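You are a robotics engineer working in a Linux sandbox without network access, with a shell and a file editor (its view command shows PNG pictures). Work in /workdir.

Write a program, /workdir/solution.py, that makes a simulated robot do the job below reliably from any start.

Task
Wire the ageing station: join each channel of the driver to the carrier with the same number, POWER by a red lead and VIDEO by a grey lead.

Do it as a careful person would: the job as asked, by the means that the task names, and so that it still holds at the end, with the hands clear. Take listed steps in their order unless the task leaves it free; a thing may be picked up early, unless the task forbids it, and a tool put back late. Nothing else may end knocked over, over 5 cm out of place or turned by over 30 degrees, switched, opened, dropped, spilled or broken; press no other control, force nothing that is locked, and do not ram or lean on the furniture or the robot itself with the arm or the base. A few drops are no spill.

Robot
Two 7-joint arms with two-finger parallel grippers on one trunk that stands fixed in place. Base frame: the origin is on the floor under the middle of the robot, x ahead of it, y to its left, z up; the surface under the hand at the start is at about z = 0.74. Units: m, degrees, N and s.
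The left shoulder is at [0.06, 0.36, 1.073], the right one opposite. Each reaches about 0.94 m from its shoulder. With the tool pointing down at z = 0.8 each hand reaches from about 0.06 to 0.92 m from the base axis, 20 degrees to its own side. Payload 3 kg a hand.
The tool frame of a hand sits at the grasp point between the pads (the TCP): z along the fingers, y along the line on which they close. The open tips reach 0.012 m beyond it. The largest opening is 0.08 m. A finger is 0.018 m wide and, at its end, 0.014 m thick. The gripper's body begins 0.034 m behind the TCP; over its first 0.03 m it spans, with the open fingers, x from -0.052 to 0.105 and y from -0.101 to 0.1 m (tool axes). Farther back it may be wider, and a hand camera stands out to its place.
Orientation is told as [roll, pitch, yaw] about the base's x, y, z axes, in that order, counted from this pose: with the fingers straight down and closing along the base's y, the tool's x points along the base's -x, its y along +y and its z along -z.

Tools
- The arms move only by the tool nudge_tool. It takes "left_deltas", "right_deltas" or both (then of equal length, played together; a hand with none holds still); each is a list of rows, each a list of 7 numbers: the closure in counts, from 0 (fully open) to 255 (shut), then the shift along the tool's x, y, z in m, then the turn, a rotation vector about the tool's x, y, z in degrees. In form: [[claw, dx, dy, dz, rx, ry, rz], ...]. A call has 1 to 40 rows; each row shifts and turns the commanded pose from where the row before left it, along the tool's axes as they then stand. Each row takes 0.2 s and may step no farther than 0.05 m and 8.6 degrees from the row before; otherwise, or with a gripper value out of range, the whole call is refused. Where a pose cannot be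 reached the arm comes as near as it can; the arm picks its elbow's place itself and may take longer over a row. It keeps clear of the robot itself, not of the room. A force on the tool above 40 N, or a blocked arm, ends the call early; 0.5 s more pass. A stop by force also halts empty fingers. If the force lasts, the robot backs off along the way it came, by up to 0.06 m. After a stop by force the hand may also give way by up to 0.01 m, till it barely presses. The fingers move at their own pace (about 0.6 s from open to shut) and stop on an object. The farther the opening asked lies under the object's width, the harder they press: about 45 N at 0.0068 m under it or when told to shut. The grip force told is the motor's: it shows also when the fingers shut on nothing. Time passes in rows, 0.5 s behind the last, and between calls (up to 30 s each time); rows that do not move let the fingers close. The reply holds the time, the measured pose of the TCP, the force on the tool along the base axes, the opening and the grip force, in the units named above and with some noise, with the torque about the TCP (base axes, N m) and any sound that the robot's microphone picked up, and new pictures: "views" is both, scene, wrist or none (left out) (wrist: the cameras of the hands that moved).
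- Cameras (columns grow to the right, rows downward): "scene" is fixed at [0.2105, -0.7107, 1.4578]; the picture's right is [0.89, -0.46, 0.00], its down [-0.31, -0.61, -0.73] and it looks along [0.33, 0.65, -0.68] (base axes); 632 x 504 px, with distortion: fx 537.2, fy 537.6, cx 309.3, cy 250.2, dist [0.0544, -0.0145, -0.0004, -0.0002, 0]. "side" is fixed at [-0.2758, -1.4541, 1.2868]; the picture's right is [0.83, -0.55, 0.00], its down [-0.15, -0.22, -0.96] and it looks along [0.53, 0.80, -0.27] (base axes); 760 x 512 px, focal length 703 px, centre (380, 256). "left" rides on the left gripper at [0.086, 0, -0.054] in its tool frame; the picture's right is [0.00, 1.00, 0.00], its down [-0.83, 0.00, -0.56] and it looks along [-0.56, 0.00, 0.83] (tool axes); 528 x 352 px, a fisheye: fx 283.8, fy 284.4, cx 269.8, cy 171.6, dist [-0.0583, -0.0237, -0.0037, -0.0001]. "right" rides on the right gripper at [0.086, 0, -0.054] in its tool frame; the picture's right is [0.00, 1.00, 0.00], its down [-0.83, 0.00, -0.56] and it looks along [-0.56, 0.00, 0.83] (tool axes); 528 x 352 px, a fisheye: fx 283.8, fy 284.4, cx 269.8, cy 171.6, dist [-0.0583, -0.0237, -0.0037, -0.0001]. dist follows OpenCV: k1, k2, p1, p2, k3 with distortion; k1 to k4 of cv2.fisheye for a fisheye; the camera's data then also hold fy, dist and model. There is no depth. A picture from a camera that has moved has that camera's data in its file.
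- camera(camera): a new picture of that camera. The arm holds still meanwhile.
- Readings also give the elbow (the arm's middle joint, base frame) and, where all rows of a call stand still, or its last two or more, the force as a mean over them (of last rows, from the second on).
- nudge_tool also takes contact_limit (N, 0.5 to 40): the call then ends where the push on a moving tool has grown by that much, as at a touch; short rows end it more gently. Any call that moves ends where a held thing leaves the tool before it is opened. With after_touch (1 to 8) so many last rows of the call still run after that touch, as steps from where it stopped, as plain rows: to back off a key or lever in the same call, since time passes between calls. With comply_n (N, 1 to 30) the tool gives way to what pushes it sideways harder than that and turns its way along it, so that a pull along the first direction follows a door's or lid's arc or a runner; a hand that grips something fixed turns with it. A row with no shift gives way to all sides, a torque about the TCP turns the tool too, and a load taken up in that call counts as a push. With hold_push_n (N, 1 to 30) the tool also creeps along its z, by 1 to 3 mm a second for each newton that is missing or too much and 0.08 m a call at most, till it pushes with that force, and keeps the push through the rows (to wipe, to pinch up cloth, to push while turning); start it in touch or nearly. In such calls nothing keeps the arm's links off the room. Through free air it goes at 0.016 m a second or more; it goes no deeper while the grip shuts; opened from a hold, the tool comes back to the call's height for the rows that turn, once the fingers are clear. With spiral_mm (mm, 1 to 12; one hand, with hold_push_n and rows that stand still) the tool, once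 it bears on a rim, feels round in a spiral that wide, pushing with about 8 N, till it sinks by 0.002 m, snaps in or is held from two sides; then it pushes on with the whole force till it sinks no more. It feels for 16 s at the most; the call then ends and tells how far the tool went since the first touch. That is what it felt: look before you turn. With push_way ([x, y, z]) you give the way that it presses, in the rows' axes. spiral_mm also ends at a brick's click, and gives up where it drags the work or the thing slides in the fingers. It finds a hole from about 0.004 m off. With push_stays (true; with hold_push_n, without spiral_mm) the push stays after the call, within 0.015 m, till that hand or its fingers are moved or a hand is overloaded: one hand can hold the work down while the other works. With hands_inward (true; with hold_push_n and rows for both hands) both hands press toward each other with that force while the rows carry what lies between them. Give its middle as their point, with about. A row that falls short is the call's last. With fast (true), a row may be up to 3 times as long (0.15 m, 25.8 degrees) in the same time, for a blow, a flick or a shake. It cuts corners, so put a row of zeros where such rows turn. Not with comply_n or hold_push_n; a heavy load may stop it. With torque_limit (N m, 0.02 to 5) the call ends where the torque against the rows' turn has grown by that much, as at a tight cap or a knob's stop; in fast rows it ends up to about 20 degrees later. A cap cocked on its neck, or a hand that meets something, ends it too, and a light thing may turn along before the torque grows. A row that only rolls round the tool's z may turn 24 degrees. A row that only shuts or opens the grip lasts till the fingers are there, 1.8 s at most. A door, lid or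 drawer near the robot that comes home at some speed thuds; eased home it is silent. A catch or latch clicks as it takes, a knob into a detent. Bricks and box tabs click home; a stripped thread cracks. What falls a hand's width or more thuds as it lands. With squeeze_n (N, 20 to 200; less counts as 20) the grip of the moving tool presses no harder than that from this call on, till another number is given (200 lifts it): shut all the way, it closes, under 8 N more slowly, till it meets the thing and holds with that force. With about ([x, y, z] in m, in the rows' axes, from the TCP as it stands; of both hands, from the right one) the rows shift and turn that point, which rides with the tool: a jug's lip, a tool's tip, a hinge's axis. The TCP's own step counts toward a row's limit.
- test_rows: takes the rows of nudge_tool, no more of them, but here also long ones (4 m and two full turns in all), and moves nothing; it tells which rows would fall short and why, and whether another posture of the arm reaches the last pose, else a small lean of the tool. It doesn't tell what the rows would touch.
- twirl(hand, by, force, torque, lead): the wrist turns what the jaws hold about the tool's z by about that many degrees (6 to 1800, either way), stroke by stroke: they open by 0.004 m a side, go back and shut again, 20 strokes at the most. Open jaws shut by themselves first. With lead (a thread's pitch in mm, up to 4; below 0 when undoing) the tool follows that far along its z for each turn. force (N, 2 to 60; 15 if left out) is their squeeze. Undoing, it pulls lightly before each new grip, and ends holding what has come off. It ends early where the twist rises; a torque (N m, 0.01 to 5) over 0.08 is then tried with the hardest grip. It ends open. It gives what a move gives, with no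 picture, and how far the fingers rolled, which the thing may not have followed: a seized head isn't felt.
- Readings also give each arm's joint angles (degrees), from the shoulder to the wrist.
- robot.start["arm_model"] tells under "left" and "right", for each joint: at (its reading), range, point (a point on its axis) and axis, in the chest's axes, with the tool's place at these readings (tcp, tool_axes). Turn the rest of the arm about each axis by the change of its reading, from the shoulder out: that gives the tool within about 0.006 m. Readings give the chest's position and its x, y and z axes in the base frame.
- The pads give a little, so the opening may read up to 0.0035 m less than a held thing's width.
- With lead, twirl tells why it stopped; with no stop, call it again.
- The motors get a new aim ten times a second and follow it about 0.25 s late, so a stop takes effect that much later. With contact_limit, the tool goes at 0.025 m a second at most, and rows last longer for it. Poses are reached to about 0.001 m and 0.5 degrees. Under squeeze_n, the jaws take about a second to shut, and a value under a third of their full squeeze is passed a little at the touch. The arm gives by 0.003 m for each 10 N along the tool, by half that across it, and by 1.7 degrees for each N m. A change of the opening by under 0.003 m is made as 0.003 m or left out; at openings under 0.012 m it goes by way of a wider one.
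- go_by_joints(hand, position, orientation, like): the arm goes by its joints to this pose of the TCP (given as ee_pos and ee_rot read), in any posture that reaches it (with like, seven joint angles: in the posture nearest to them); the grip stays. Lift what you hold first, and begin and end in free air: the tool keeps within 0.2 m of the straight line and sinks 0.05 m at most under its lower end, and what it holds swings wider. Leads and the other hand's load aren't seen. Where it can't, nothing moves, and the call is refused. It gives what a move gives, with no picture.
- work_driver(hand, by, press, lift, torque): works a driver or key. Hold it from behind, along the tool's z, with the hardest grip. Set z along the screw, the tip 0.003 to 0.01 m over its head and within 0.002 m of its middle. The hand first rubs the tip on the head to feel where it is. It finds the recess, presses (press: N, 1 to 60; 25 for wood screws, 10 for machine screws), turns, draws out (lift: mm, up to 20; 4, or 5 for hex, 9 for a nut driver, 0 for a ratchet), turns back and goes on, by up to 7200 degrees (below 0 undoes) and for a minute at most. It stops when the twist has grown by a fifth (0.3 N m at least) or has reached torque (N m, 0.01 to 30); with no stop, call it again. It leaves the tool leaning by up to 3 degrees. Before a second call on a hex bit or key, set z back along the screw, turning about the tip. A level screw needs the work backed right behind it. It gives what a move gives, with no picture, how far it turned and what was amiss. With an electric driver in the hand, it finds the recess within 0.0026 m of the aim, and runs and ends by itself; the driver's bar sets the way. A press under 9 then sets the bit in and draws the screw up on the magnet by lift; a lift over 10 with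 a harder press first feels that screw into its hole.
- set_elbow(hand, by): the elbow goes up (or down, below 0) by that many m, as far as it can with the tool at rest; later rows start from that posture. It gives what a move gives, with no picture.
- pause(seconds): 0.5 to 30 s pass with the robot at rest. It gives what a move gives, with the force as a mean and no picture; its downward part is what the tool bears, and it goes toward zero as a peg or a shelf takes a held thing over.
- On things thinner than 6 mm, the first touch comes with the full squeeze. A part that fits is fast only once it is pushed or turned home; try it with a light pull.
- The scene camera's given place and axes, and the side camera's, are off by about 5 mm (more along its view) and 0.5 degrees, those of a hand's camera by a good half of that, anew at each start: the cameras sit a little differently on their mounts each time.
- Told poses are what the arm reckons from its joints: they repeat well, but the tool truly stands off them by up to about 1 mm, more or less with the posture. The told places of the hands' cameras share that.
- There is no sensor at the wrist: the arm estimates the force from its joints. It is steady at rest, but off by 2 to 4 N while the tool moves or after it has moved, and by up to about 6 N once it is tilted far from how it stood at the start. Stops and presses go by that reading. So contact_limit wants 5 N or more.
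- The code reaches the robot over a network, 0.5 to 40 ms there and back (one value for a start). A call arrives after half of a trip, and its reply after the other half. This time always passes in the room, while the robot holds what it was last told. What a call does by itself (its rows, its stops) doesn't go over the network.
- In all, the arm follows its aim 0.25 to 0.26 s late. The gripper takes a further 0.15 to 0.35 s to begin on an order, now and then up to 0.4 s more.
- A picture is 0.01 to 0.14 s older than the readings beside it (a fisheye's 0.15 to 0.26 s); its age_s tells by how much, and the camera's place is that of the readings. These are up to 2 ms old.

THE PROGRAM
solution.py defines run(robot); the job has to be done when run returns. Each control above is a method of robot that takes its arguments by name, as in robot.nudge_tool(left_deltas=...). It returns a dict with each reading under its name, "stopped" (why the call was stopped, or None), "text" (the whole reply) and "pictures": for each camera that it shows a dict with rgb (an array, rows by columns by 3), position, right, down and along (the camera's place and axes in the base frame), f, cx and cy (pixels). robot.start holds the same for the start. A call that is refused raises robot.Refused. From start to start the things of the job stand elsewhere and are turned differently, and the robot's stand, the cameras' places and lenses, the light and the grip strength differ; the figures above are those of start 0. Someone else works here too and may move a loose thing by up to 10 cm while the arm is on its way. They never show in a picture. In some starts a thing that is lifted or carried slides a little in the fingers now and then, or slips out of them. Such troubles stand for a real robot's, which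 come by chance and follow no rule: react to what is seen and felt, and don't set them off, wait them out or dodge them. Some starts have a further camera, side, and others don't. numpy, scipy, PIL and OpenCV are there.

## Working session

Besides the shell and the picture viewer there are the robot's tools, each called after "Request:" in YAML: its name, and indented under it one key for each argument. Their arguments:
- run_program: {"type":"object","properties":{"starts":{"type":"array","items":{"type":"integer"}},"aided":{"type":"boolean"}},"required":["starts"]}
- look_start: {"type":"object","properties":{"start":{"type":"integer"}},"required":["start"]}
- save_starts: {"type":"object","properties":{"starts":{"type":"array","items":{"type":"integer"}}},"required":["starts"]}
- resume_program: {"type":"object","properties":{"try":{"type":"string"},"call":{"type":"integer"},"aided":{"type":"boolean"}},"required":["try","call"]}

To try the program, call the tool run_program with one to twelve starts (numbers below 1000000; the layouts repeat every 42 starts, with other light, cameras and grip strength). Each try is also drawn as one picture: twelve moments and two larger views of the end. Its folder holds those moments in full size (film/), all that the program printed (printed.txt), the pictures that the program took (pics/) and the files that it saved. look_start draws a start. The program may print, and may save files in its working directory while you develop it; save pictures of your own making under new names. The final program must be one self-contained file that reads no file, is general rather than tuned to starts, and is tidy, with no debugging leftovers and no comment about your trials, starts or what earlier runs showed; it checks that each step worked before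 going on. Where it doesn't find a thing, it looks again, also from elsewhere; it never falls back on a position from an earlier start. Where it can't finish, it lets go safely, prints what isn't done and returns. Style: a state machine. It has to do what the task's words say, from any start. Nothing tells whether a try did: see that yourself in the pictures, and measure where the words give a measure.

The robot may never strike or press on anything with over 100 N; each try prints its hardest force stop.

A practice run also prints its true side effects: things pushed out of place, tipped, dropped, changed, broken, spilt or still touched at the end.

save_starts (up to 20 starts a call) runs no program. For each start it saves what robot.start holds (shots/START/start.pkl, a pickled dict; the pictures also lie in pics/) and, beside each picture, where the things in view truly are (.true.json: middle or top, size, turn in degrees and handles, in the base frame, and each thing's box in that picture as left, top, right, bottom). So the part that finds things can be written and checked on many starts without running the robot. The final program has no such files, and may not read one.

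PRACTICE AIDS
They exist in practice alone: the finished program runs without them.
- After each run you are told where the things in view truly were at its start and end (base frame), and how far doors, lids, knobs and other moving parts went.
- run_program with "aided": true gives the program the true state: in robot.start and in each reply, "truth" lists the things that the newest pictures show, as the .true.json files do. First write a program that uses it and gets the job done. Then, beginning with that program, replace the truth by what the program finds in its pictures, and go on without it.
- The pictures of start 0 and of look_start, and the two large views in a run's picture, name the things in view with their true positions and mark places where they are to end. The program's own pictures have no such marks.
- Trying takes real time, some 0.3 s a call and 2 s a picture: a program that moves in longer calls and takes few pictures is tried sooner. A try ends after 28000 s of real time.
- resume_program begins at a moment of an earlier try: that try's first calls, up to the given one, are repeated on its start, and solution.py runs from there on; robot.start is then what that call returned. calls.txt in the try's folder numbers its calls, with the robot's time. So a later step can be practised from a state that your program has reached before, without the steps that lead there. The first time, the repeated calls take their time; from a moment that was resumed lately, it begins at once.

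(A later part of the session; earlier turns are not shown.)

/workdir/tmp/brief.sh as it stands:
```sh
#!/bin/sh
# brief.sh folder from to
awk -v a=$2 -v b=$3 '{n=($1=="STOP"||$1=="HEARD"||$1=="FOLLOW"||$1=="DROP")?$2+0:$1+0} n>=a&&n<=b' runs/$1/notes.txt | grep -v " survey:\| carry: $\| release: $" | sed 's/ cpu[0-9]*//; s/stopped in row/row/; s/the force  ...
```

```bash
cd /workdir; cat src/h_job.py src/z_dev.py
```

```text
# ---------------------------------------------------------------- the job

# Views of the sockets: y, tilt of the line of sight, lead of the camera's axis, yaw and roll.
SOCKET_VIEWS = ((0.30, 54, 4, 0, 0), (0.25, 50, -11, 0, 0), (0.19, 52, 2, -25, 0), (0.19, 52, 2, 25, 0),
                (0.12, 50, 4, 0, 18), (0.12, 50, 4, 0, -18), (0.05, 54, 4, 0, 0), (-0.03, 54, 4, 0, 0))
CARRY_HEIGHT, CLEAR_HEIGHT = 0.062, 0.18
FIRM_PUSH, HARDEST_PUSH = 18, 33
GOOD_GRASP = 6.0
ROUNDS_PER_PLUG, ROUNDS_IN_ALL = 36, 160


class Wiring:
    """The state machine. Each state is a method that does one step and returns the next state."""

    def __init__(self, robot):
        self.robot = robot
        self.hands = [Hand(robot, "left"), Hand(robot, "right")]
        self.hand = self.hands[0]
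        pictures = robot.start["pictures"]
        self.views = [View(pictures[hand.name], hand) for hand in self.hands if hand.name in pictures]
        self.lookouts = [0.7, 0.8, 0.6]
        self.loose, self.seated, self.proud = [], set(), {}
        self.partner_places = {}
        self.presses = collections.Counter()
        self.surveyed, self.overviewed = None, False
        self.plug = self.socket = self.relief = self.grasp = self.shift = self.held = None
        self.idle_force, self.felt = None, False
        self.rounds = self.all_rounds = self.misses = 0
        self.pulls = []

    def run(self):
        state = self.locate
        while state:
            try:
                state = state()
            except self.robot.Refused as refusal:
                print(f"The robot refused a move: {refusal}")
                state = self.report if state in (self.give_up, self.finish) else self.give_up

    def use(self, hand):
        for other in self.hands:
            if other is not hand:
                other.park()
        self.hand = hand

    def each_hand(self):
        for hand in sorted(self.hands, key=lambda hand: hand is not self.hand):
            self.use(hand)
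            yield hand

    # ------------------------------------------------------------ finding the boxes

    def locate(self):
        rig, score = locate_rig(self.views) if self.views else (None, 0)
        if score < 0.3:
            return self.search
        for hand in self.hands:
            hand.frame = hand.frame @ rig
        return self.calibrate

    def search(self):
        """Look for the boxes again, from other places."""
        if not self.lookouts:
            print("The driver and the carriers were not found.")
            return self.finish
        x, self.views = self.lookouts.pop(0), []
        for hand in self.hands:
            hand.forget_rig()
        for hand in self.each_hand():
            self.views += [hand.look_at(np.array([x, hand.side * y, BOX_HEIGHT]), 0.36, 25, 5)
                           for y in (0.1, 0.3)]
        self.views = [view for view in self.views if view]
        return self.locate

    def calibrate(self):
        for hand in self.each_hand():
            views = [hand.look_at(np.array([0, hand.side * y, SOCKET_HEIGHT]), 0.14, *how)
                     for y, *how in SOCKET_VIEWS]
            if calibrate(hand, [view for view in views if view]) < 20:
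                return self.search
        return self.overview

    # ------------------------------------------------------------ looking at the leads

    def look_down(self, y):
        return self.hand.look_at(np.array([-0.125, y, 0]), 0.29, 1, 13)

    def look_across(self, y):
        return self.hand.look_at(np.array([-0.1, y, 0]), 0.3, 42, 3)

    def overview(self):
        """Look at the whole bench, each hand at its own side, and check every socket."""
        views = []
        for hand in self.each_hand():
            views += [self.look_down(hand.side * y) for y in (0.06, 0.22, 0.38)]
            views += [self.look_across(hand.side * y) for y in (0.32, 0.12)]
        self.views = [view for view in views if view]
        gaps = {socket: gap_at(self.views, socket) for socket in SOCKETS}
        self.seated = {socket for socket in SOCKETS if gaps[socket] is not None}
        self.proud = {socket: gaps[socket] for socket in self.seated if gaps[socket] > 0.0033}
        self.loose = track_plugs(self.views, -0.5, 0.5, self.loose, self.seated)
        self.surveyed, self.overviewed = None, True
        return self.choose

    def survey(self):
        """Look at the chosen plug and its surroundings from three sides."""
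        y = self.plug.position[1]
        side = 1 if self.hand.aim[1, 3] > y else -1
        views = [self.look_down(y + 0.13 * side), self.look_across(y), self.look_down(y - 0.13 * side)]
        self.views = [view for view in views if view]
        self.loose = track_plugs(self.views, y - 0.2, y + 0.2, self.loose, self.seated)
        self.surveyed = y
        return self.choose

    def is_surveyed(self, plug):
        return self.surveyed is not None and abs(plug.position[1] - self.surveyed) < 0.06

    # ------------------------------------------------------------ choosing

    def leads(self):
        """The pairs of plugs that share a cord; a seated plug comes first in its pair."""
        @functools.lru_cache(maxsize=None)
        def cost(first, second):
            if second.socket:
                return np.inf
            if first.socket:
                apart = np.linalg.norm(second.position - self.partner_places.get(first.socket, first.position))
            else:
                apart = max(np.linalg.norm(second.position - first.position) - 0.05, 0)
            return min(join_cost(first.cord, second.cord), 14) + min(apart / 0.02, 10)

        ends = [Plug.seated_in(socket) for socket in self.seated if socket.mate not in self.seated]
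        for plug in ends:
            plug.cord = trace_cord(self.views, plug)
        return [pair for colour in COLOURS
                for pair in pair_up([plug for plug in ends + self.loose if plug.colour == colour], cost)[1]]

    def next_move(self):
        """The plug and the socket that come next, or None. A lead that is begun is finished first."""
        leads = self.leads()
        for first, second in leads:
            if first.socket:
                return second, first.socket.mate
        wired = [link for link in LINKS if {link, link.mate} & self.seated]
        outlook = plan_order(leads, wired, self.hands)
        if not outlook:
            return None
        moves = {job: first_move(*job, self.hands)[1:] for job in outlook}
        lead, link = min(outlook, key=lambda job: outlook[job] - 3 * self.is_surveyed(moves[job][0]))
        plug, socket = moves[lead, link]
        self.partner_places[socket] = lead[lead[0] is plug].position
        return plug, socket

    def choose(self):
        self.rounds, self.all_rounds = self.rounds + 1, self.all_rounds + 1
        if self.rounds > ROUNDS_PER_PLUG or self.all_rounds > ROUNDS_IN_ALL:
            return self.finish
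        for self.socket in self.proud:
            if self.presses[self.socket] < 3:
                return self.press_home
        complete = len(self.seated) == len(SOCKETS)
        if not self.overviewed and (complete or len(self.loose) + len(self.seated) < len(SOCKETS)):
            return self.overview
        if complete:
            return self.finish
        move = self.next_move()
        if not move:
            return self.scan
        self.plug, self.socket = move
        spare = {hand: handiness(hand, *move) for hand in self.hands}
        self.use(max(spare, key=lambda hand: spare[hand] + 0.03 * (hand is self.hand and spare[hand] > 0)))
        return self.approach if self.is_surveyed(self.plug) else self.survey

    def scan(self):
        """A plug is missing: survey the bench stretch by stretch, and look at it all in between."""
        stretch = self.rounds % 7
        if stretch == 6:
            return self.overview
        y = -0.375 + 0.15 * stretch + 0.02 * (self.rounds // 7 - 2)
        self.use(self.hands[int(y < 0)])
        self.plug = Plug(RED, pose((0, y, 0)))
        return self.survey

    # ------------------------------------------------------------ picking up

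    def plan(self):
        """Plan a grasp of the plug. The more often it has been pulled about, the worse one will do,
        but not if such grasps have just failed."""
        others = [plug for plug in self.loose if not plug.is_among([self.plug])]
        self.relief = Relief(self.views, self.plug, others, self.seated)
        limit = (GOOD_GRASP + 3 * len(self.pulls)) * (1 - self.misses / 2)
        self.grasp = plan_plug_grasp(self.relief, self.hand, self.plug.settled(), self.socket, limit)
        return self.grasp

    def hover(self):
        return self.hand.fly(shifted(self.grasp.entry, (0, 0, 0.05)), opening=self.grasp.opening)

    def approach(self):
        """Go above the plug, and see from there whether it still lies as it did."""
        self.surveyed = None
        if self.plan():
            self.hover()
            view = self.hand.look()
        else:
            view = self.hand.look_at(self.plug.position, 0.17, 30, 12) or self.hand.look()
        if shares([view], self.plug)[1] > 0.35:
            return self.choose
        self.views.append(view)
        self.loose.remove(self.plug)
        self.plug = fit_plug(self.views, self.plug, neighbours(self.plug, self.loose))
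        self.plug.cord = trace_cord(self.views, self.plug)
        self.loose.append(self.plug)
        return self.pick if self.plan() else self.pull_free

    def come_in(self):
        """Go down to just above the thing to be gripped, by way of the grasp's entry."""
        hand, entry = self.hand, self.grasp.entry
        if not hand.travel(shifted(entry, (0, 0, 0.05)), opening=self.grasp.opening):
            return False
        hand.move(shifted(entry, (0, 0, 0.035)))
        hand.trim()
        return hand.move(entry, at_height(self.grasp.tool, entry[2, 3]), step=0.005, contact_limit=10)

    def stay_above(self):
        """A cord that is pushed aside may take the plug along: look, and go after it."""
        grasp = self.grasp
        for _ in range(4):
            plug = follow_plug(self.hand.look(), self.plug)
            if not plug:
                return False
            along, across, _ = abs(apply(np.linalg.inv(self.plug.pose), plug.position))
            if along < 0.004 and across < 0.002 and separation(plug.pose, self.plug.pose)[1] < 6:
                return True
            self.plug.pose, grasp.tool = plug.pose, plug.pose @ np.linalg.inv(self.plug.pose) @ grasp.tool
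            if self.relief.blocked(apply(grasp.tool, underside(grasp.opening, grasp.opening))):
                return False
            if not self.hand.move(at_height(grasp.tool, grasp.entry[2, 3]), step=0.004, contact_limit=10):
                return False
        return False

    def take(self, narrowest, widest):
        """Go down and close the fingers. Tells whether they hold something of such a width."""
        hand, tool = self.hand, self.grasp.tool
        hand.trim()
        hand.move(tool, step=0.003, contact_limit=8)
        if hand.pose[2, 3] > tool[2, 3] + self.grasp.leeway:
            return False
        hand.move(rest=2, opening=0)
        return narrowest < hand.opening < widest

    def pick(self):
        width = 2 * BODY_HALF[self.plug.colour][1]
        self.misses += 1
        in_place = self.come_in() and (not self.grasp.brushes or self.stay_above())
        if in_place and self.take(width - 0.0022, width + 0.0003):
            self.held = as_held(self.hand.pose, self.plug.settled())
            return self.carry
        return self.let_go

    def pull_free(self):
        """Bring a plug that can't be gripped where it lies to a freer place."""
        anchor = self.socket.mate if self.socket.mate in self.seated else None
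        self.grasp, self.shift = plan_pull(self.relief, self.hand, self.plug, self.socket, anchor, self.pulls[-4:])
        self.misses = 0
        self.pulls.append(self.grasp.tool[:3, 3] if self.grasp else self.plug.position)
        if self.grasp and self.hover() and self.come_in():
            return self.tow if self.grasp.pinches else self.slide
        return self.rise

    def tow(self):
        """Draw the plug along by its cord."""
        if self.take(0.001, 0.008):
            raised = shifted(self.hand.aim, (0, 0, 0.004))
            goal = shifted(raised, self.shift)
            self.hand.move(raised, goal, shifted(goal, (0, 0, -0.002)), step=0.005, contact_limit=10)
        return self.let_go

    def slide(self):
        """Press lightly on the plug and slide it over the bench. It lags behind the fingers, so
        they take a new hold for each short stroke."""
        hand, start = self.hand, self.hand.aim
        strokes = round(np.linalg.norm(self.shift) / 0.015)
        stroke = self.shift / strokes
        for count in range(strokes):
            above = shifted(start, 0.6 * count * stroke)
            if not hand.move(at_height(hand.pose, start[2, 3]), above, step=0.004, contact_limit=12):
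                break
            hand.move(rest=5, hold_push_n=5)
            hand.trim()
            hand.move(shifted(hand.aim, stroke), step=0.002, hold_push_n=5)
            hand.trim()
        return self.rise

    def let_go(self):
        if self.hand.claw == 255:
            self.hand.move(rest=2, opening=max(self.hand.opening + 0.007, 0.014))
        return self.rise

    def rise(self):
        """Go up until no cord can still hang on a finger. If one does, slip out from under it."""
        hand = self.hand
        for turn in (0, 50, -50, 0):
            start, idle = hand.aim, hand.force
            if hand.move(at_height(start, CLEAR_HEIGHT), step=0.01, contact_limit=11):
                break
            pull = (hand.force - idle) * (1, 1, 0)
            slack = at_height(hand.pose, max(hand.pose[2, 3] - 0.04, 0.08))
            slack = shifted(slack, 0.03 * pull / (np.linalg.norm(pull) + 1))
            hand.move(slack, step=0.01, contact_limit=11)
            hand.move(tool_pose(hand.aim[:3, 3], turn), opening=FULL_OPENING, contact_limit=11)
        return self.choose

    # ------------------------------------------------------------ plugging in

    def tool_for(self, x, z=None):
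        """The tool's pose that holds the plug square to its socket, this far from home."""
        place = self.hand.socket_position(self.socket) + (SEATED_X + x, 0, 0)
        return (pose(place) if z is None else at_height(pose(place), z)) @ np.linalg.inv(self.held)

    def holds_plug(self):
        return self.hand.opening > 2 * BODY_HALF[self.plug.colour][1] - 0.003

    @property
    def depth(self):
        """How far the held plug still is from home, below 0."""
        return (self.hand.pose @ self.held)[0, 3] - self.hand.socket_position(self.socket)[0] - SEATED_X

    @property
    def rim(self):
        """The depth at which the plug's tip reaches the front of the box."""
        return -2 * TIP_HALF[self.socket.colour][0]

    @property
    def thrust(self):
        return (self.idle_force - self.hand.force)[0]

    def step_in(self):
        return self.hand.move(shifted(self.hand.aim, (0.002, 0, 0)))

    def carry(self):
        hand = self.hand
        way = [shifted(hand.aim, (0, 0, 0.003))]
        if is_covered(self.relief, self.plug):
            way.append(shifted(way[0], (0, 0, 0.005) - 0.025 * self.plug.pose[:3, 0] * (1, 1, 0)))
        ahead = self.tool_for(-0.04, CARRY_HEIGHT)
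        lifted = at_height(way[-1], ahead[2, 3])
        way += [lifted, shifted(lifted, (min(ahead[0, 3] - lifted[0, 3], 0), 0, 0)), ahead, self.tool_for(-0.03)]
        arrived = hand.move(*way, step=0.01, turn=4, contact_limit=min(10 + 1.5 * self.rounds, 22))
        if not self.holds_plug():
            return self.let_go
        return self.line_up if arrived else self.put_down

    def line_up(self):
        for gap in (0.01, 0.006, 0.0035):
            self.hand.trim()
            self.hand.move(self.tool_for(self.rim - gap), step=0.004, contact_limit=12)
        self.idle_force, self.felt = self.hand.force, False
        return self.push if self.holds_plug() else self.let_go

    def push(self):
        """Push in small steps until the plug snaps home. A tip that has missed the hole doesn't
        advance as the force grows."""
        touch = np.inf
        for _ in range(25):
            self.step_in()
            if self.hand.snapped:
                return self.bed_in
            if self.thrust > 4:
                touch = min(touch, self.depth)
            if self.thrust > 11 and self.depth < min(touch + 0.00065, self.rim + 0.004) and not self.felt:
                return self.feel
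            if self.thrust > HARDEST_PUSH or self.depth > 0.008 or not self.holds_plug():
                break
        return self.withdraw

    def feel(self):
        """The tip bears on the front of the box: feel round for the hole."""
        hand = self.hand
        self.felt = True
        hand.move(hand.pose, rest=1)
        hand.move(rest=2, hold_push_n=12, spiral_mm=6, push_way=self.held[:3, 0].tolist())
        hand.trim()
        return self.bed_in if hand.snapped else self.push

    def bed_in(self):
        """The plug has snapped in: push on until it bears firmly."""
        for _ in range(5):
            self.step_in()
            if self.thrust > FIRM_PUSH:
                break
        self.seated.add(self.socket)
        self.loose.remove(self.plug)
        self.rounds, self.misses, self.pulls, self.overviewed = 0, 0, [], False
        return self.release

    def release(self):
        """Open the fingers no wider than the plugs on both sides allow."""
        hand = self.hand
        hand.move(hand.pose, rest=1)
        beside = [np.sign(other.y - self.socket.y) for other in self.seated
                  if 0 < abs(other.y - self.socket.y) < 0.035]
        hand.move(rest=2, opening=hand.opening + (0.009, 0.006, 0.0042)[len(beside)])
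        hand.move(shifted(hand.aim, (0, -0.001 * sum(beside), 0)))
        return self.rise

    def withdraw(self):
        """Draw a plug back that hasn't snapped in. If it stays behind, the next overview will tell."""
        self.overviewed = False
        self.hand.trim()
        self.hand.move(shifted(self.hand.aim, (-0.03 - self.depth, 0, 0)), step=0.004)
        return self.put_down if self.holds_plug() else self.let_go

    def put_down(self):
        """Lay the plug back where it was."""
        hand = self.hand
        tool = shifted(self.grasp.tool, (0, 0, 0.001))
        height = max(hand.aim[2, 3], tool[2, 3] + CARRY_HEIGHT * (hand.aim[2, 3] > 0.035))
        hand.move(at_height(hand.aim, height), at_height(tool, height), step=0.01, turn=4, contact_limit=14)
        hand.move(at_height(hand.aim, tool[2, 3]), step=0.005, contact_limit=8)
        return self.let_go

    def press_home(self):
        """Put the fingers astride the cord behind a plug that stands out, and push on its shoulders."""
        self.use(self.hands[int(self.socket.y < 0)])
        hand, gap = self.hand, self.proud.pop(self.socket)
        self.presses[self.socket] += 1
        self.overviewed = False
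        for pitch in (0, -7, -14, -21):
            self.held = np.linalg.inv(tool_pose((-0.023, 0, -0.004), pitch=pitch) @ pose((0, 0, -FINGER_REACH)))
            if hand.spare_reach(self.tool_for(0)) > 0:
                break
        behind = self.tool_for(-gap - 0.006)
        width = 2 * BODY_HALF[self.socket.colour][1]
        hand.fly(shifted(behind, (0, 0, 0.03)), opening=0.016)
        hand.trim()
        if hand.move(behind, step=0.004, contact_limit=8):
            hand.move(rest=2, opening=width - 0.0045)
            self.idle_force = hand.force
            for _ in range(20):
                if not self.step_in() or self.thrust > FIRM_PUSH + 8 * self.presses[self.socket] or self.depth > 0.004:
                    break
            hand.move(behind, step=0.004)
            hand.move(rest=2, opening=0.016)
        return self.rise

    # ------------------------------------------------------------ ending

    def give_up(self):
        self.let_go()
        self.rise()
        return self.finish

    def finish(self):
        for hand in self.hands:
            hand.park()
        return self.report

    def report(self):
        for socket in SOCKETS:
            if socket not in self.seated:
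                print(f"Not done: there is no plug in {socket}.")
            elif socket in self.proud:
                print(f"Not done: the plug in {socket} is not quite home.")


def run(robot):
    Wiring(robot).run()


import json, time, pickle
def _plain(o):
    if isinstance(o, dict): return {k: _plain(v) for k, v in o.items() if k != 'rgb'}
    if isinstance(o, (list, tuple)): return [_plain(v) for v in o]
    if isinstance(o, np.ndarray): return o.tolist()
    if isinstance(o, np.generic): return o.item()
    return o
NOTES = []
def note(*a): NOTES.append(' '.join(map(str, a)))
def pl(p): return '%s(%d,%d,%.1f y%d p%d r%d m%.2f)' % (p.colour[0], *(p.position * 1000), *angles(p.pose), p.match)
def ps(m): return '(%.1f,%.1f,%.1f y%.1f p%.1f r%.1f)' % (*(m[:3, 3] * 1000), *angles(m))
def sk(s): return ('D' if s.on_driver else 'C') + str(s.channel + 1) + s.colour[0]
class Recorder:
    def __init__(self, robot):
        self._r = robot; self.start = robot.start; self.Refused = robot.Refused
        if 'arm_model' not in self.start: print('NO ARM MODEL', list(self.start))
        self.log = [('start', {}, _plain(robot.start))]; self.time = 0
    def __getattr__(self, name):
        def call(**k):
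            o = getattr(self._r, name)(**k)
            self.log.append((name, _plain(k), {a: b for a, b in _plain(o).items() if a != 'text'} | {'text': o['text'] if 'spiral_mm' in k else ' '.join(l for l in o['text'].split('\n') if 'heard' in l)}))
            self.time = o.get('time', self.time)
            if o.get('stopped'): note('     STOP', len(self.log) - 1, o['stopped'])
            if 'heard' in o['text'] and 'snap' not in o['text']: note('     HEARD', len(self.log) - 1, self.log[-1][2]['text'])
            return o
        return call
HOOK = CAL = None
def LOOK(w): pass
_follow = follow_plug
def follow_plug(view, plug):
    found = _follow(view, plug); note('     FOLLOW', len(REC[0].log) - 1, pl(plug), '->', found and pl(found)); return found
REC = []

def run(robot):
    np.set_printoptions(precision=4, suppress=True, linewidth=200)
    rec = Recorder(robot); REC.append(rec)
    w = Wiring(rec); state = w.locate; counts = {}
    if CAL:
        for h in w.hands: h.frame, h.mount, h.carrier_offsets = map(np.array, CAL[h.name])
        state = w.overview; json.dump(CAL, open('cal.json', 'w'))
    try:
        while state:
            n0, t0, name = len(rec.log), time.process_time(), state.__name__
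            if HOOK:
                state = HOOK(w, name, n0) or state; name = state.__name__
            counts[name] = counts.get(name, 0) + 1
            state = state()
            if name == 'pick' and state == w.carry or name == 'line_up': LOOK(w)
            h = w.hand; info = ''
            if name in ('overview', 'survey'): info = '%d+%d ' % (len(w.loose), len(w.seated)) + ' '.join(pl(p) for p in sorted(w.loose, key=lambda p: -p.position[1]) if name == 'overview' or abs(p.position[1] - w.surveyed) < 0.2) + ' proud ' * bool(w.proud) + ' '.join('%s %.1f' % (sk(k), v * 1000) for k, v in w.proud.items())
            if name == 'choose' and state in (w.survey, w.approach): info = '%s %s -> %s' % (h.name, pl(w.plug), sk(w.socket))
            if name in ('approach', 'pull_free'): info = pl(w.plug) + (' grasp %s o%.0f c%.1f s%.0f' % (ps(w.grasp.tool @ FINGERS_DOWN), w.grasp.opening * 1000, w.grasp.cost, (w.grasp.entry - w.grasp.tool)[1, 3] * 1000) if w.grasp else ' no grasp')
            if name == 'pull_free' and w.grasp: info += ' shift %s' % (w.shift[:2] * 1000).round()
            if name in ('pick', 'tow'): info += ' w%.1f' % (h.opening * 1000)
            if name == 'pick': info += ' held %s' % ps(FINGERS_DOWN @ w.held) if state == w.carry else ' FAILED at %s' % ps(h.pose @ FINGERS_DOWN)
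            if name in ('push', 'feel', 'line_up', 'bed_in', 'press_home'):
                R = [r for r in rec.log[n0:] if r[0] == 'nudge_tool']; R = [r for r in R if h.name + '_deltas' in r[1]]; x1 = R[-1][2][h.name + '_ee_pos'][0]
                info = ' '.join('%.1f:%.0f' % ((w.depth - w.rim + r[2][h.name + '_ee_pos'][0] - x1) * 1000, -r[2][h.name + '_wrist_force'][0]) for r in R) + ' off %s' % ((h.pose - w.tool_for(0))[1:3, 3] * 1000).round(1) + ' SNAP' * h.snapped
            note('%d-%d t%.0f cpu%.0f %s: %s' % (n0, len(rec.log) - 1, rec.time, time.process_time() - t0, name, info))
    finally:
        print('seated', len(w.seated), {k: v for k, v in counts.items() if k not in ('locate', 'calibrate', 'choose', 'release', 'finish', 'survey', 'approach', 'rise', 'line_up', 'push', 'bed_in', 'report')})
        if not hasattr(type(robot), 'replay'):
            json.dump(rec.log, open('log.json', 'w'))
            open('notes.txt', 'w').write('\n'.join(NOTES) + '\n')
```

```bash
cd /workdir; ls runs | tail -30; ls runs/024_start109; sh tmp/brief.sh 024_start109 0 2000 200 | grep -v "line_up\|bed_in\|rise"
```

```text
016_start0
017_start0
018_start42
018_start45
018_start52
018_start60
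018_start66
018_start67
018_start75
018_start76
018_start78
018_start80
018_start81
018_start82
019_start60
020_start60
021_start60
022_start60
023_start60
024_start102
024_start109
024_start117
024_start118
024_start48
024_start54
024_start55
024_start59
024_start61
024_start69
024_start71
calls.txt
film
film.png
log.json
notes.txt
pics
printed.txt
solution.py
1-0 t0 locate: 
1-50 t56 calibrate: 
51-81 t94 overview: 16+0 r(54,426,6.1 y0 p-2 r-3 m0.69) r(53,380,5.8 y0 p-4 r5 m0.61) g(-119,269,7.7 y13 p-2 r-7 m0.65) g(-114,222,7.8 y11 p0 r-1 m0.59) r(-109,178,6.6 y-20 p-1 r1 m0.74) r(-126,135,6.
82-81 t94 choose: left r(-109,178,6.6 y-20 p-1 r1 m0.74) -> C2r
91-93 t126 approach: r(-109,178,6.3 y-20 p-2 r-5 m0.80) grasp (-110.9,179.2,14.0 y-20.2 p0.0 r0.0) o22 c0.0 s0
94-98 t134 pick:  w11.1 held (1.3,0.0,-8.2 y0.0 p0.1 r0.0)
103-109 t148 push: -1.6:-0 0.0:-0 1.6:2 2.8:4 3.9:7 5.7:9 7.7:9 off [0.1 0. ] SNAP
116-116 t163 choose: right r(-125,135,6.5 y-18 p-1 r-3 m0.76) -> D2r
126-125 t175 choose: 
126-156 t213 overview: 15+1 r(53,425,6.7 y0 p-3 r-4 m0.67) r(53,379,6.4 y0 p-5 r7 m0.57) g(-119,269,7.8 y7 p-2 r-5 m0.62) g(-115,228,8.9 y-15 p4 r-7 m0.62) r(-124,131,6.8 y-4 p-1 r-3 m0.73) g(-120,72,
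157-157 t230 choose: right r(-124,131,6.8 y-4 p-1 r-3 m0.73) -> D2r
167-169 t249 approach: r(-124,131,6.7 y-4 p-2 r-5 m0.79) grasp (-128.2,132.2,13.9 y-4.4 p-7.0 r0.0) o22 c0.5 s0
170-174 t257 pick:  w11.1 held (2.4,0.0,-8.9 y0.0 p7.0 r0.0)
179-185 t273 push: -1.5:2 -0.3:4 0.8:7 1.8:9 2.7:13 3.9:19 6.4:17 off [0.3 0.2] SNAP
192-192 t289 choose: left g(-120,72,7.6 y28 p-2 r21 m0.69) -> C2g
202-204 t312 approach: g(-120,72,7.8 y27 p-4 r44 m0.72) no grasp
205-208 t324 pull_free: g(-120,72,7.8 y27 p-4 r44 m0.72) grasp (-264.5,-10.9,12.5 y77.8 p0.0 r0.0) o16 c5.8 s0 shift [-77. -21.]
209-211 t331 tow:  w3.0
212-212 t332 let_go: 
214-213 t339 choose: left g(-116,228,6.7 y-10 p0 r-7 m0.70) -> D1g
223-222 t350 choose: 
223-253 t391 overview: 14+2 r(53,425,6.5 y0 p-3 r-4 m0.64) r(53,380,6.1 y0 p-5 r7 m0.61) g(-119,269,7.8 y7 p-2 r-8 m0.63) g(-116,228,7.6 y-10 p-1 r-11 m0.62) g(-199,49,7.5 y19 p-1 r9 m0.66) g(-173,-2,
254-254 t406 choose: left g(-144,-108,7.4 y14 p-1 r6 m0.67) -> C2g
264-266 t431 approach: g(-144,-107,8.0 y15 p-4 r6 m0.73) no grasp
267-270 t444 pull_free: g(-144,-107,8.0 y15 p-4 r6 m0.73) grasp (-146.0,-107.7,23.9 y0.0 p-8.0 r0.0) o4 c6.9 s6 shift [20. 77.]
271-285 t468 slide: 
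296-298 t492 approach: g(-137,-88,6.9 y20 p-1 r-1 m0.79) grasp (-140.6,-89.9,15.4 y20.9 p-7.0 r0.0) o21 c1.6 s0
299-303 t499 pick:  w15.2 held (2.6,0.0,-9.5 y0.0 p7.0 r0.0)
308-316 t523 push: -0.7:-0 0.7:2 1.3:4 2.9:7 5.2:6 5.7:12 6.6:17 7.6:21 11.0:18 off [-0.2  0.3] SNAP
322-321 t533 choose: 
322-354 t570 overview: 13+3 r(53,425,6.4 y0 p-3 r-4 m0.67) r(53,380,5.9 y0 p-5 r6 m0.59) g(-119,269,7.8 y7 p-2 r-9 m0.62) g(-116,228,7.5 y-11 p-2 r-11 m0.64) g(-199,49,7.5 y19 p-2 r10 m0.68) g(-173,-2
355-354 t570 choose: right g(-118,-108,7.0 y-85 p0 r-9 m0.73) -> D2g
364-366 t598 approach: g(-118,-108,6.3 y-85 p0 r-7 m0.75) grasp (-118.8,-106.9,14.0 y-85.7 p0.0 r0.0) o26 c0.0 s0
367-371 t606 pick:  w15.2 held (2.2,0.0,-8.1 y0.0 p-0.0 r0.0)
376-384 t624 push: -2.2:2 0.0:2 1.3:4 3.1:7 5.3:6 6.1:10 7.2:13 9.6:12 11.3:12 off [0.3 0.1] SNAP
391-390 t635 choose: right r(-62,-68,6.3 y-50 p-1 r-8 m0.75) -> C3r
400-402 t651 approach: r(-61,-37,6.8 y-63 p0 r6 m0.78) no grasp
403-406 t658 pull_free: r(-61,-37,6.8 y-63 p0 r6 m0.78) grasp (-62.0,-37.1,24.0 y0.0 p0.0 r0.0) o4 c5.3 s0 shift [-17. -25.]
407-412 t668 slide: 
414-414 t679 choose: left g(-116,228,7.5 y-11 p-2 r-11 m0.64) -> D1g
424-423 t689 choose: 
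424-456 t725 overview: 12+4 r(53,426,6.3 y0 p-3 r-2 m0.64) r(54,380,5.9 y0 p-4 r7 m0.60) g(-119,269,7.7 y7 p-2 r-8 m0.63) g(-116,228,7.5 y-11 p-2 r-14 m0.64) g(-199,49,7.4 y19 p-2 r9 m0.64) g(-173,-2,
457-456 t725 choose: right r(-68,-46,6.2 y-67 p-1 r0 m0.71) -> C3r
466-468 t755 approach: r(-68,-46,5.9 y-68 p-2 r-2 m0.77) grasp (-70.0,-45.4,17.0 y-68.5 p0.0 r3.0) o22 c1.6 s0
469-473 t763 pick:  w11.1 held (1.6,0.0,-10.9 y0.0 p-0.2 r0.0)
478-485 t781 push: -2.1:1 -0.4:2 0.8:4 2.0:8 3.4:12 4.1:15 6.3:15 8.2:14 off [0.5 0.2] SNAP
492-491 t791 choose: right r(-41,-24,6.6 y-48 p-2 r-7 m0.73) -> D3r
501-503 t807 approach: r(-49,-33,6.0 y-54 p-4 r-1 m0.81) grasp (-52.2,-32.2,15.4 y-54.5 p0.0 r6.0) o22 c2.3 s0
504-508 t815 pick:  w11.1 held (2.5,0.0,-10.1 y0.0 p-0.2 r0.0)
513-519 t830 push: -0.9:0 0.2:3 1.3:4 2.8:7 3.9:10 6.0:10 8.5:10 off [ 0.2 -0.4] SNAP
526-525 t840 choose: right g(-173,-2,6.9 y24 p-2 r0 m0.76) -> C3g
535-537 t856 approach: g(-173,-3,7.1 y24 p-2 r-1 m0.78) grasp (-175.8,-3.8,14.0 y24.3 p0.0 r0.0) o26 c0.0 s0
538-542 t864 pick:  w15.2 held (2.3,0.0,-7.0 y0.0 p-0.2 r0.0)
547-554 t886 push: -1.5:0 0.2:1 1.6:4 3.5:3 4.8:6 5.5:10 6.4:15 9.6:10 off [0.1 0.3] SNAP
561-560 t896 choose: right g(-199,49,7.1 y19 p-2 r-3 m0.73) -> D3g
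570-572 t912 approach: g(-187,40,7.0 y97 p0 r4 m0.78) grasp (-187.0,38.3,14.0 y97.5 p0.0 r0.0) o26 c0.0 s-0
573-577 t920 pick:  w15.2 held (2.2,0.0,-8.3 y0.0 p0.1 r0.0)
582-591 t940 push: -1.8:0 0.5:0 1.4:4 3.2:6 5.3:8 5.8:11 6.7:16 7.6:20 9.1:19 12.1:16 off [0.3 0.1] SNAP
597-596 t950 choose: right r(-127,-231,6.1 y26 p0 r4 m0.75) -> D4r
606-608 t966 approach: r(-127,-231,6.9 y26 p-2 r-4 m0.80) grasp (-129.8,-232.4,14.0 y26.8 p0.0 r0.0) o22 c0.0 s0
609-613 t974 pick:  w11.1 held (1.9,0.0,-7.5 y0.0 p0.2 r0.0)
618-624 t993 push: -1.2:1 0.3:3 1.1:5 2.2:7 3.4:11 4.4:15 6.8:13 off [-0.  -0.2] SNAP
631-630 t1003 choose: right r(-107,-272,6.7 y27 p-1 r-3 m0.77) -> C4r
640-642 t1020 approach: r(-96,-261,5.9 y-55 p-1 r4 m0.79) grasp (-97.4,-259.9,14.0 y-55.4 p0.0 r0.0) o22 c0.0 s0
643-647 t1029 pick:  w11.1 held (1.6,0.0,-7.8 y0.0 p0.4 r0.0)
652-659 t1045 push: -1.6:0 0.2:2 0.7:5 1.8:9 3.0:12 3.9:17 4.6:22 8.5:15 off [0.2 0.4] SNAP
665-665 t1057 choose: left g(-116,228,7.2 y-11 p-2 r-9 m0.66) -> D1g
676-678 t1075 approach: g(-116,228,7.1 y-11 p-2 r-7 m0.77) grasp (-120.2,229.2,15.4 y-11.3 p-7.0 r0.0) o26 c0.9 s0
679-683 t1083 pick:  w15.2 held (2.2,0.0,-9.9 y0.0 p6.9 r0.0)
688-696 t1102 push: -0.8:-1 0.8:1 1.3:5 2.7:7 4.8:5 5.5:11 6.4:16 7.2:22 10.8:15 off [ 0.2 -0.1] SNAP
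702-701 t1112 choose: left g(-119,269,7.0 y7 p-1 r-6 m0.74) -> C1g
711-713 t1127 approach: g(-109,264,6.7 y58 p-1 r-2 m0.79) grasp (-110.9,262.8,14.0 y58.7 p0.0 r0.0) o26 c0.0 s0
714-718 t1135 pick:  w15.2 held (2.5,0.0,-7.4 y0.0 p0.2 r0.0)
723-730 t1150 push: -1.2:-1 0.2:0 1.7:2 4.0:2 5.0:5 5.6:9 6.9:14 9.6:10 off [-0.2  0. ] SNAP
737-736 t1161 choose: left r(53,379,6.3 y0 p-7 r7 m0.65) -> D1r
746-748 t1175 approach: r(46,380,13.4 y0 p-15 r1 m0.60) no grasp
749-752 t1182 pull_free: r(46,380,13.4 y0 p-15 r1 m0.60) grasp (-30.9,377.0,12.5 y6.5 p0.0 r0.0) o16 c2.2 s0 shift [-76. -24.]
753-755 t1189 tow:  w1.9
756-756 t1191 let_go: 
767-769 t1212 approach: r(-36,341,6.2 y-27 p-4 r-5 m0.78) grasp (-39.1,342.8,13.9 y-27.3 p-7.0 r-0.0) o22 c0.5 s0
770-774 t1219 pick:  w11.1 held (2.5,0.0,-7.8 y0.0 p7.0 r0.0)
779-786 t1242 push: -1.8:-1 -0.4:1 0.9:4 2.2:8 3.4:11 3.9:16 4.6:20 7.5:16 off [-0.1 -0. ] SNAP
792-791 t1252 choose: left r(42,421,5.9 y-6 p-2 r-1 m0.67) -> C1r
801-803 t1267 approach: r(14,366,7.5 y45 p0 r-5 m0.82) no grasp
804-807 t1276 pull_free: r(14,366,7.5 y45 p0 r-5 m0.82) grasp (14.2,366.1,24.0 y-75.0 p0.0 r0.0) o4 c6.2 s0 shift [-39.  22.]
808-816 t1290 slide: 
827-829 t1315 approach: r(-9,372,6.9 y60 p-2 r1 m0.79) grasp (-9.8,374.5,16.8 y68.5 p8.0 r-6.0) o25 c5.0 s0
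830-834 t1324 pick:  w11.1 held (-0.9,0.0,-9.9 y0.0 p-7.4 r0.0)
839-845 t1341 push: -2.4:-1 -0.5:-0 1.0:1 2.4:4 3.7:9 5.0:10 7.0:10 off [ 0.1 -0.9] SNAP
852-852 t1354 choose: right g(-113,-339,7.8 y9 p-1 r-7 m0.65) -> D4g
862-864 t1368 approach: g(-113,-339,7.5 y8 p0 r-6 m0.72) grasp (-115.1,-339.9,14.0 y8.8 p0.0 r0.0) o26 c0.0 s0
865-869 t1376 pick:  w15.2 held (2.4,0.0,-8.7 y0.0 p-0.1 r0.0)
874-882 t1399 push: -1.7:2 0.2:4 1.2:6 2.2:10 4.5:8 5.7:13 6.3:17 8.5:15 10.7:14 off [0.1 0.1] SNAP
888-887 t1408 choose: right g(-106,-385,8.2 y8 p-2 r31 m0.69) -> C4g
897-899 t1423 approach: g(-97,-366,6.3 y-73 p0 r2 m0.73) grasp (-98.3,-364.3,15.5 y-73.3 p0.0 r3.0) o26 c1.1 s0
900-904 t1430 pick:  w15.2 held (1.9,0.0,-9.7 y0.0 p0.4 r0.0)
909-913 t1445 push: -1.8:2 -0.0:2 1.3:5 1.4:12 1.4:18 off [ 0.6 -0.1]
     STOP 915 row 2: it sank and bears again, or is held from two sides; the commanded pose is now the measured one
914-915 t1453 feel: 1.2:2 1.3:3 off [ 0.2 -0.3]
916-920 t1456 push: 1.3:9 1.4:15 1.5:23 1.8:30 2.0:36 off [-0.5  0.2]
921-921 t1458 withdraw: 
922-923 t1467 put_down: 
924-924 t1468 let_go: 
936-938 t1492 approach: g(-86,-364,6.5 y-72 p-1 r-5 m0.73) grasp (-88.2,-363.1,17.0 y-72.7 p0.0 r3.0) o26 c1.6 s0
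939-943 t1500 pick:  w15.2 held (2.3,0.0,-11.4 y0.0 p0.3 r0.0)
948-952 t1514 push: -1.3:1 0.6:2 1.3:6 1.3:11 1.4:18 off [ 0.2 -0. ]
     STOP 954 row 2: it sank and bears again, or is held from two sides; the commanded pose is now the measured one
953-954 t1525 feel: 1.3:1 6.8:1 off [0.3 1. ]
955-958 t1528 push: 6.7:8 6.8:16 7.8:20 10.4:15 off [0.3 0.6] SNAP
964-963 t1538 choose: 
964-994 t1569 overview: 0+16 
995-995 t1581 finish: 
996-995 t1581 report: 
```

View /workdir/runs/024_start109/film.png

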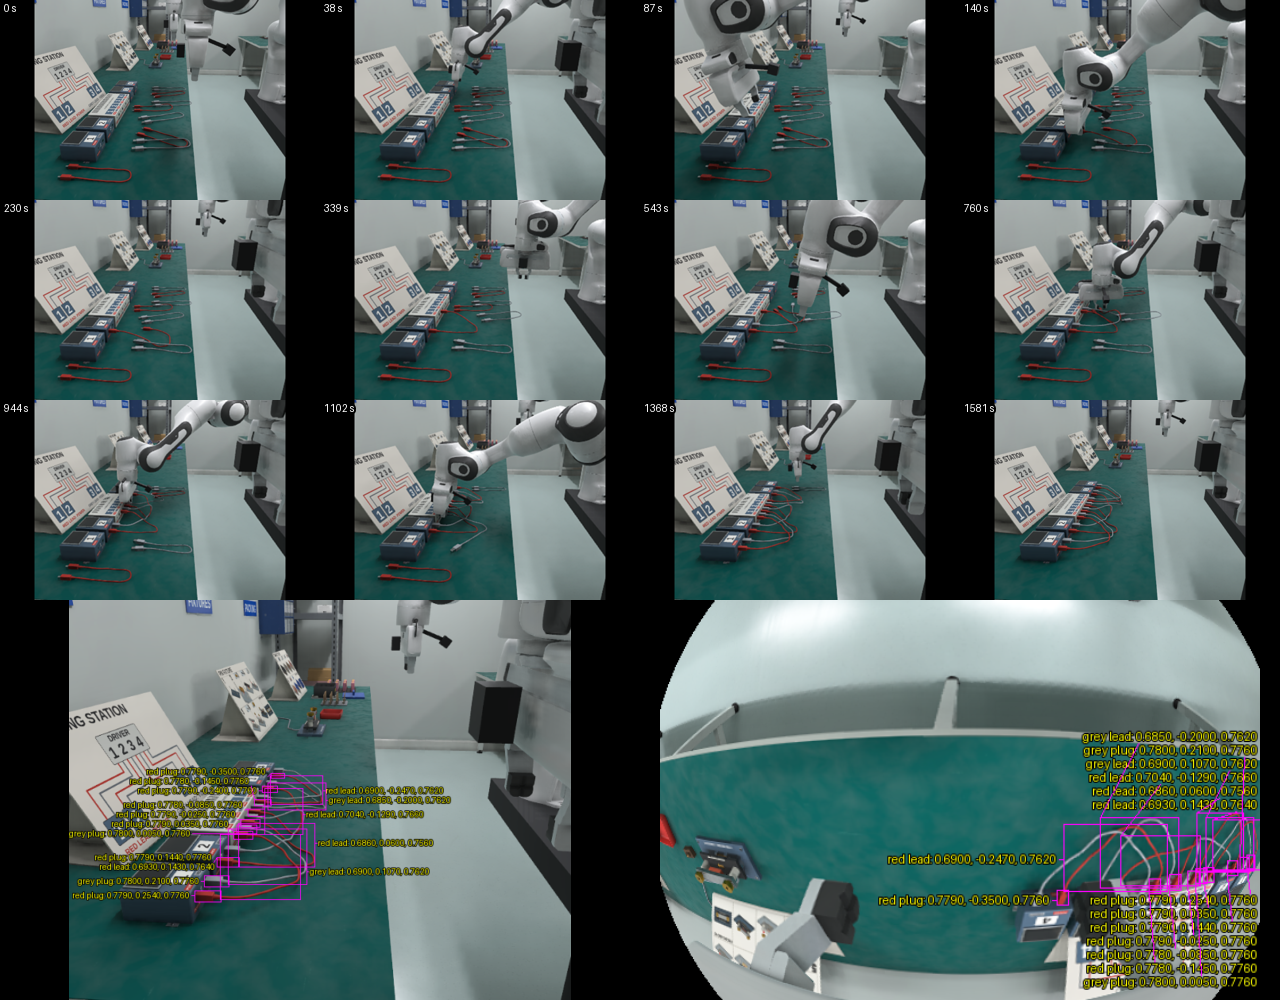

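```bash
cd /workdir; cat tmp/multi.py; ls runs/024_start109/pics | tail -14; for s in 102 55 59; do echo == $s; sh tmp/brief.sh 024_start$s 0 3000 190 | grep -B4 -A4 "LIMIT\|FAILED\|withdraw\|HEARD" | grep -v "line_up\|bed_in\|rise"; done
```

```text
"""multi.py run:call ... options s c g crop"""
import sys,cv2,numpy as np
sys.path.insert(0,'/workdir/tmp')
from pic import index
opt=dict(a.split('=') for a in sys.argv[1:] if '=' in a); s=float(opt.get('s',1)); cols=int(opt.get('c',3)); ims=[]; cache={}
for a in sys.argv[1:]:
    if '=' in a: continue
    run,calls=a.split(':')
    ix=cache.setdefault(run,index('/workdir/runs/'+run))
    for c in calls.split(','):
        k=min(i for i in ix if i>=int(c)); im=cv2.imread(ix[k])
        if 'crop' in opt:
            x0,y0,x1,y1=map(int,opt['crop'].split(',')); im=im[y0:y1,x0:x1]
        im=cv2.resize(np.clip(im*float(opt.get('g',1.3)),0,255).astype(np.uint8),None,fx=s,fy=s,interpolation=cv2.INTER_CUBIC)
        cv2.putText(im,run.split('_')[1][5:]+':'+str(k),(4,16),0,0.55,(0,255,255),2); ims.append(im)
while len(ims)%cols: ims.append(ims[0]*0)
cv2.imwrite('/workdir/tmp/m.png',np.vstack([np.hstack(ims[i:i+cols]) for i in range(0,len(ims),cols)]))
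952_right.json
952_right.png
955_right.json
955_right.png
958_right.json
958_right.png
989_right.json
989_right.png
992_right.json
992_right.png
995_right.json
995_right.png
998_right.json
998_right.png
== 102
455-454 t699 choose: left r(22,427,7.0 y20 p-2 r-7 m0.72) -> C1r
473-475 t726 approach: r(-4,355,8.6 y54 p-4 r-3 m0.78) no grasp
476-479 t734 pull_free: r(-4,355,8.6 y54 p-4 r-3 m0.78) grasp (-11.2,359.8,24.0 y-25.0 p0.0 r0.0) o4 c6.8 s0 shift [-37.  26.]
     STOP 482 row 7: LIMIT 40 N 
480-488 t748 slide: 
499-501 t774 approach: r(-7,351,8.3 y54 p-3 r-2 m0.78) no grasp
502-505 t782 pull_free: r(-7,351,8.3 y54 p-3 r-2 m0.78) grasp (-14.3,344.4,23.9 y0.0 p-8.0 r0.0) o4 c11.3 s0 shift [-45.   4.]
     STOP 511 row 5: LIMIT 40 N 
506-514 t795 slide: 
525-527 t820 approach: r(-11,343,8.4 y52 p-5 r-6 m0.75) no grasp
528-531 t828 pull_free: r(-11,343,8.4 y52 p-5 r-6 m0.75) grasp (-17.0,336.6,24.0 y0.0 p0.0 r0.0) o4 c13.0 s0 shift [-45.  -6.]
--
604-604 t949 choose: right g(-90,-165,8.6 y-34 p-5 r-11 m0.70) -> C3g
614-616 t968 approach: g(-90,-165,7.6 y-34 p-3 r-5 m0.80) grasp (-91.9,-163.9,17.0 y-34.3 p0.0 r0.0) o21 c3.5 s-20
     FOLLOW 621 g(-90,-165,7.6 y-34 p-3 r-5 m0.80) -> None
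617-621 t976 pick:  w20.6 FAILED at (-92.9,-164.5,26.5 y-34.2 p0.2 r-0.3)
622-621 t976 let_go: 
632-634 t999 approach: g(-89,-165,7.2 y-34 p-1 r0 m0.81) no grasp
635-638 t1006 pull_free: g(-89,-165,7.2 y-34 p-1 r0 m0.81) grasp (-180.1,-132.1,12.5 y-4.1 p0.0 r0.0) o16 c4.1 s-6 shift [-54. -25.]
== 55
493-496 t735 push: -1.6:3 0.1:4 0.7:11 0.7:15 off [0.  0.1]
     STOP 498 row 2: it sank and bears again, or is held from two sides; the commanded pose is now the measured one
497-498 t742 feel: 0.3:4 1.3:4 off [0.4 1.6]
     STOP 503 row 1: LIMIT 40 N 
499-510 t751 push: 1.1:11 1.1:15 1.2:25 1.3:30 6.0:-10 6.0:-5 6.0:4 6.1:12 6.1:18 6.2:25 6.3:31 10.8:24 off [0.3 0.6] SNAP
516-515 t761 choose: left r(-193,309,7.3 y-20 p-2 r-3 m0.77) -> D1r
== 59
280-279 t427 choose: right r(-69,-23,6.4 y3 p-1 r-1 m0.78) -> D3r
289-291 t443 approach: r(-67,-28,6.6 y34 p-2 r-3 m0.81) grasp (-68.8,-29.2,17.0 y26.0 p0.0 r0.0) o25 c2.4 s16
     FOLLOW 296 r(-67,-28,6.6 y34 p-2 r-3 m0.81) -> r(-67,-28,6.6 y36 p-2 r-3 m0.00)
292-297 t452 pick:  w24.5 FAILED at (-68.3,-29.2,19.6 y26.3 p-0.2 r-0.4)
298-297 t452 let_go: 
308-310 t475 approach: r(-66,-28,6.6 y35 p-3 r-3 m0.81) grasp (-68.6,-29.3,17.0 y27.7 p0.0 r0.0) o25 c2.1 s16
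     FOLLOW 315 r(-66,-28,6.6 y35 p-3 r-3 m0.81) -> r(-68,-28,6.6 y36 p-3 r-3 m0.00)
311-316 t484 pick:  w25.2 FAILED at (-68.4,-28.9,19.5 y28.1 p-0.3 r-0.4)
317-316 t484 let_go: 
327-329 t508 approach: r(-66,-28,6.8 y35 p-3 r-5 m0.81) no grasp
330-333 t516 pull_free: r(-66,-28,6.8 y35 p-3 r-5 m0.81) grasp (-99.7,-51.9,13.9 y35.8 p-8.0 r-0.0) o16 c4.8 s12 shift [-44.   7.]
--
574-578 t896 push: -1.0:-0 0.7:1 1.7:4 1.9:10 2.0:18 off [-0.1 -0.2]
     STOP 580 row 2: it sank and bears again, or is held from two sides; the commanded pose is now the measured one
579-580 t904 feel: 2.0:4 2.1:1 off [-0.6 -0.4]
581-585 t908 push: 2.1:8 2.1:14 2.3:23 2.4:27 2.5:34 off [-1.   0.1]
586-586 t909 withdraw: 
587-588 t918 put_down: 
589-589 t919 let_go: 
601-603 t946 approach: g(-50,-360,6.3 y-63 p-2 r-5 m0.74) grasp (-52.2,-359.4,15.4 y-63.4 p0.0 r6.0) o26 c2.3 s0
```

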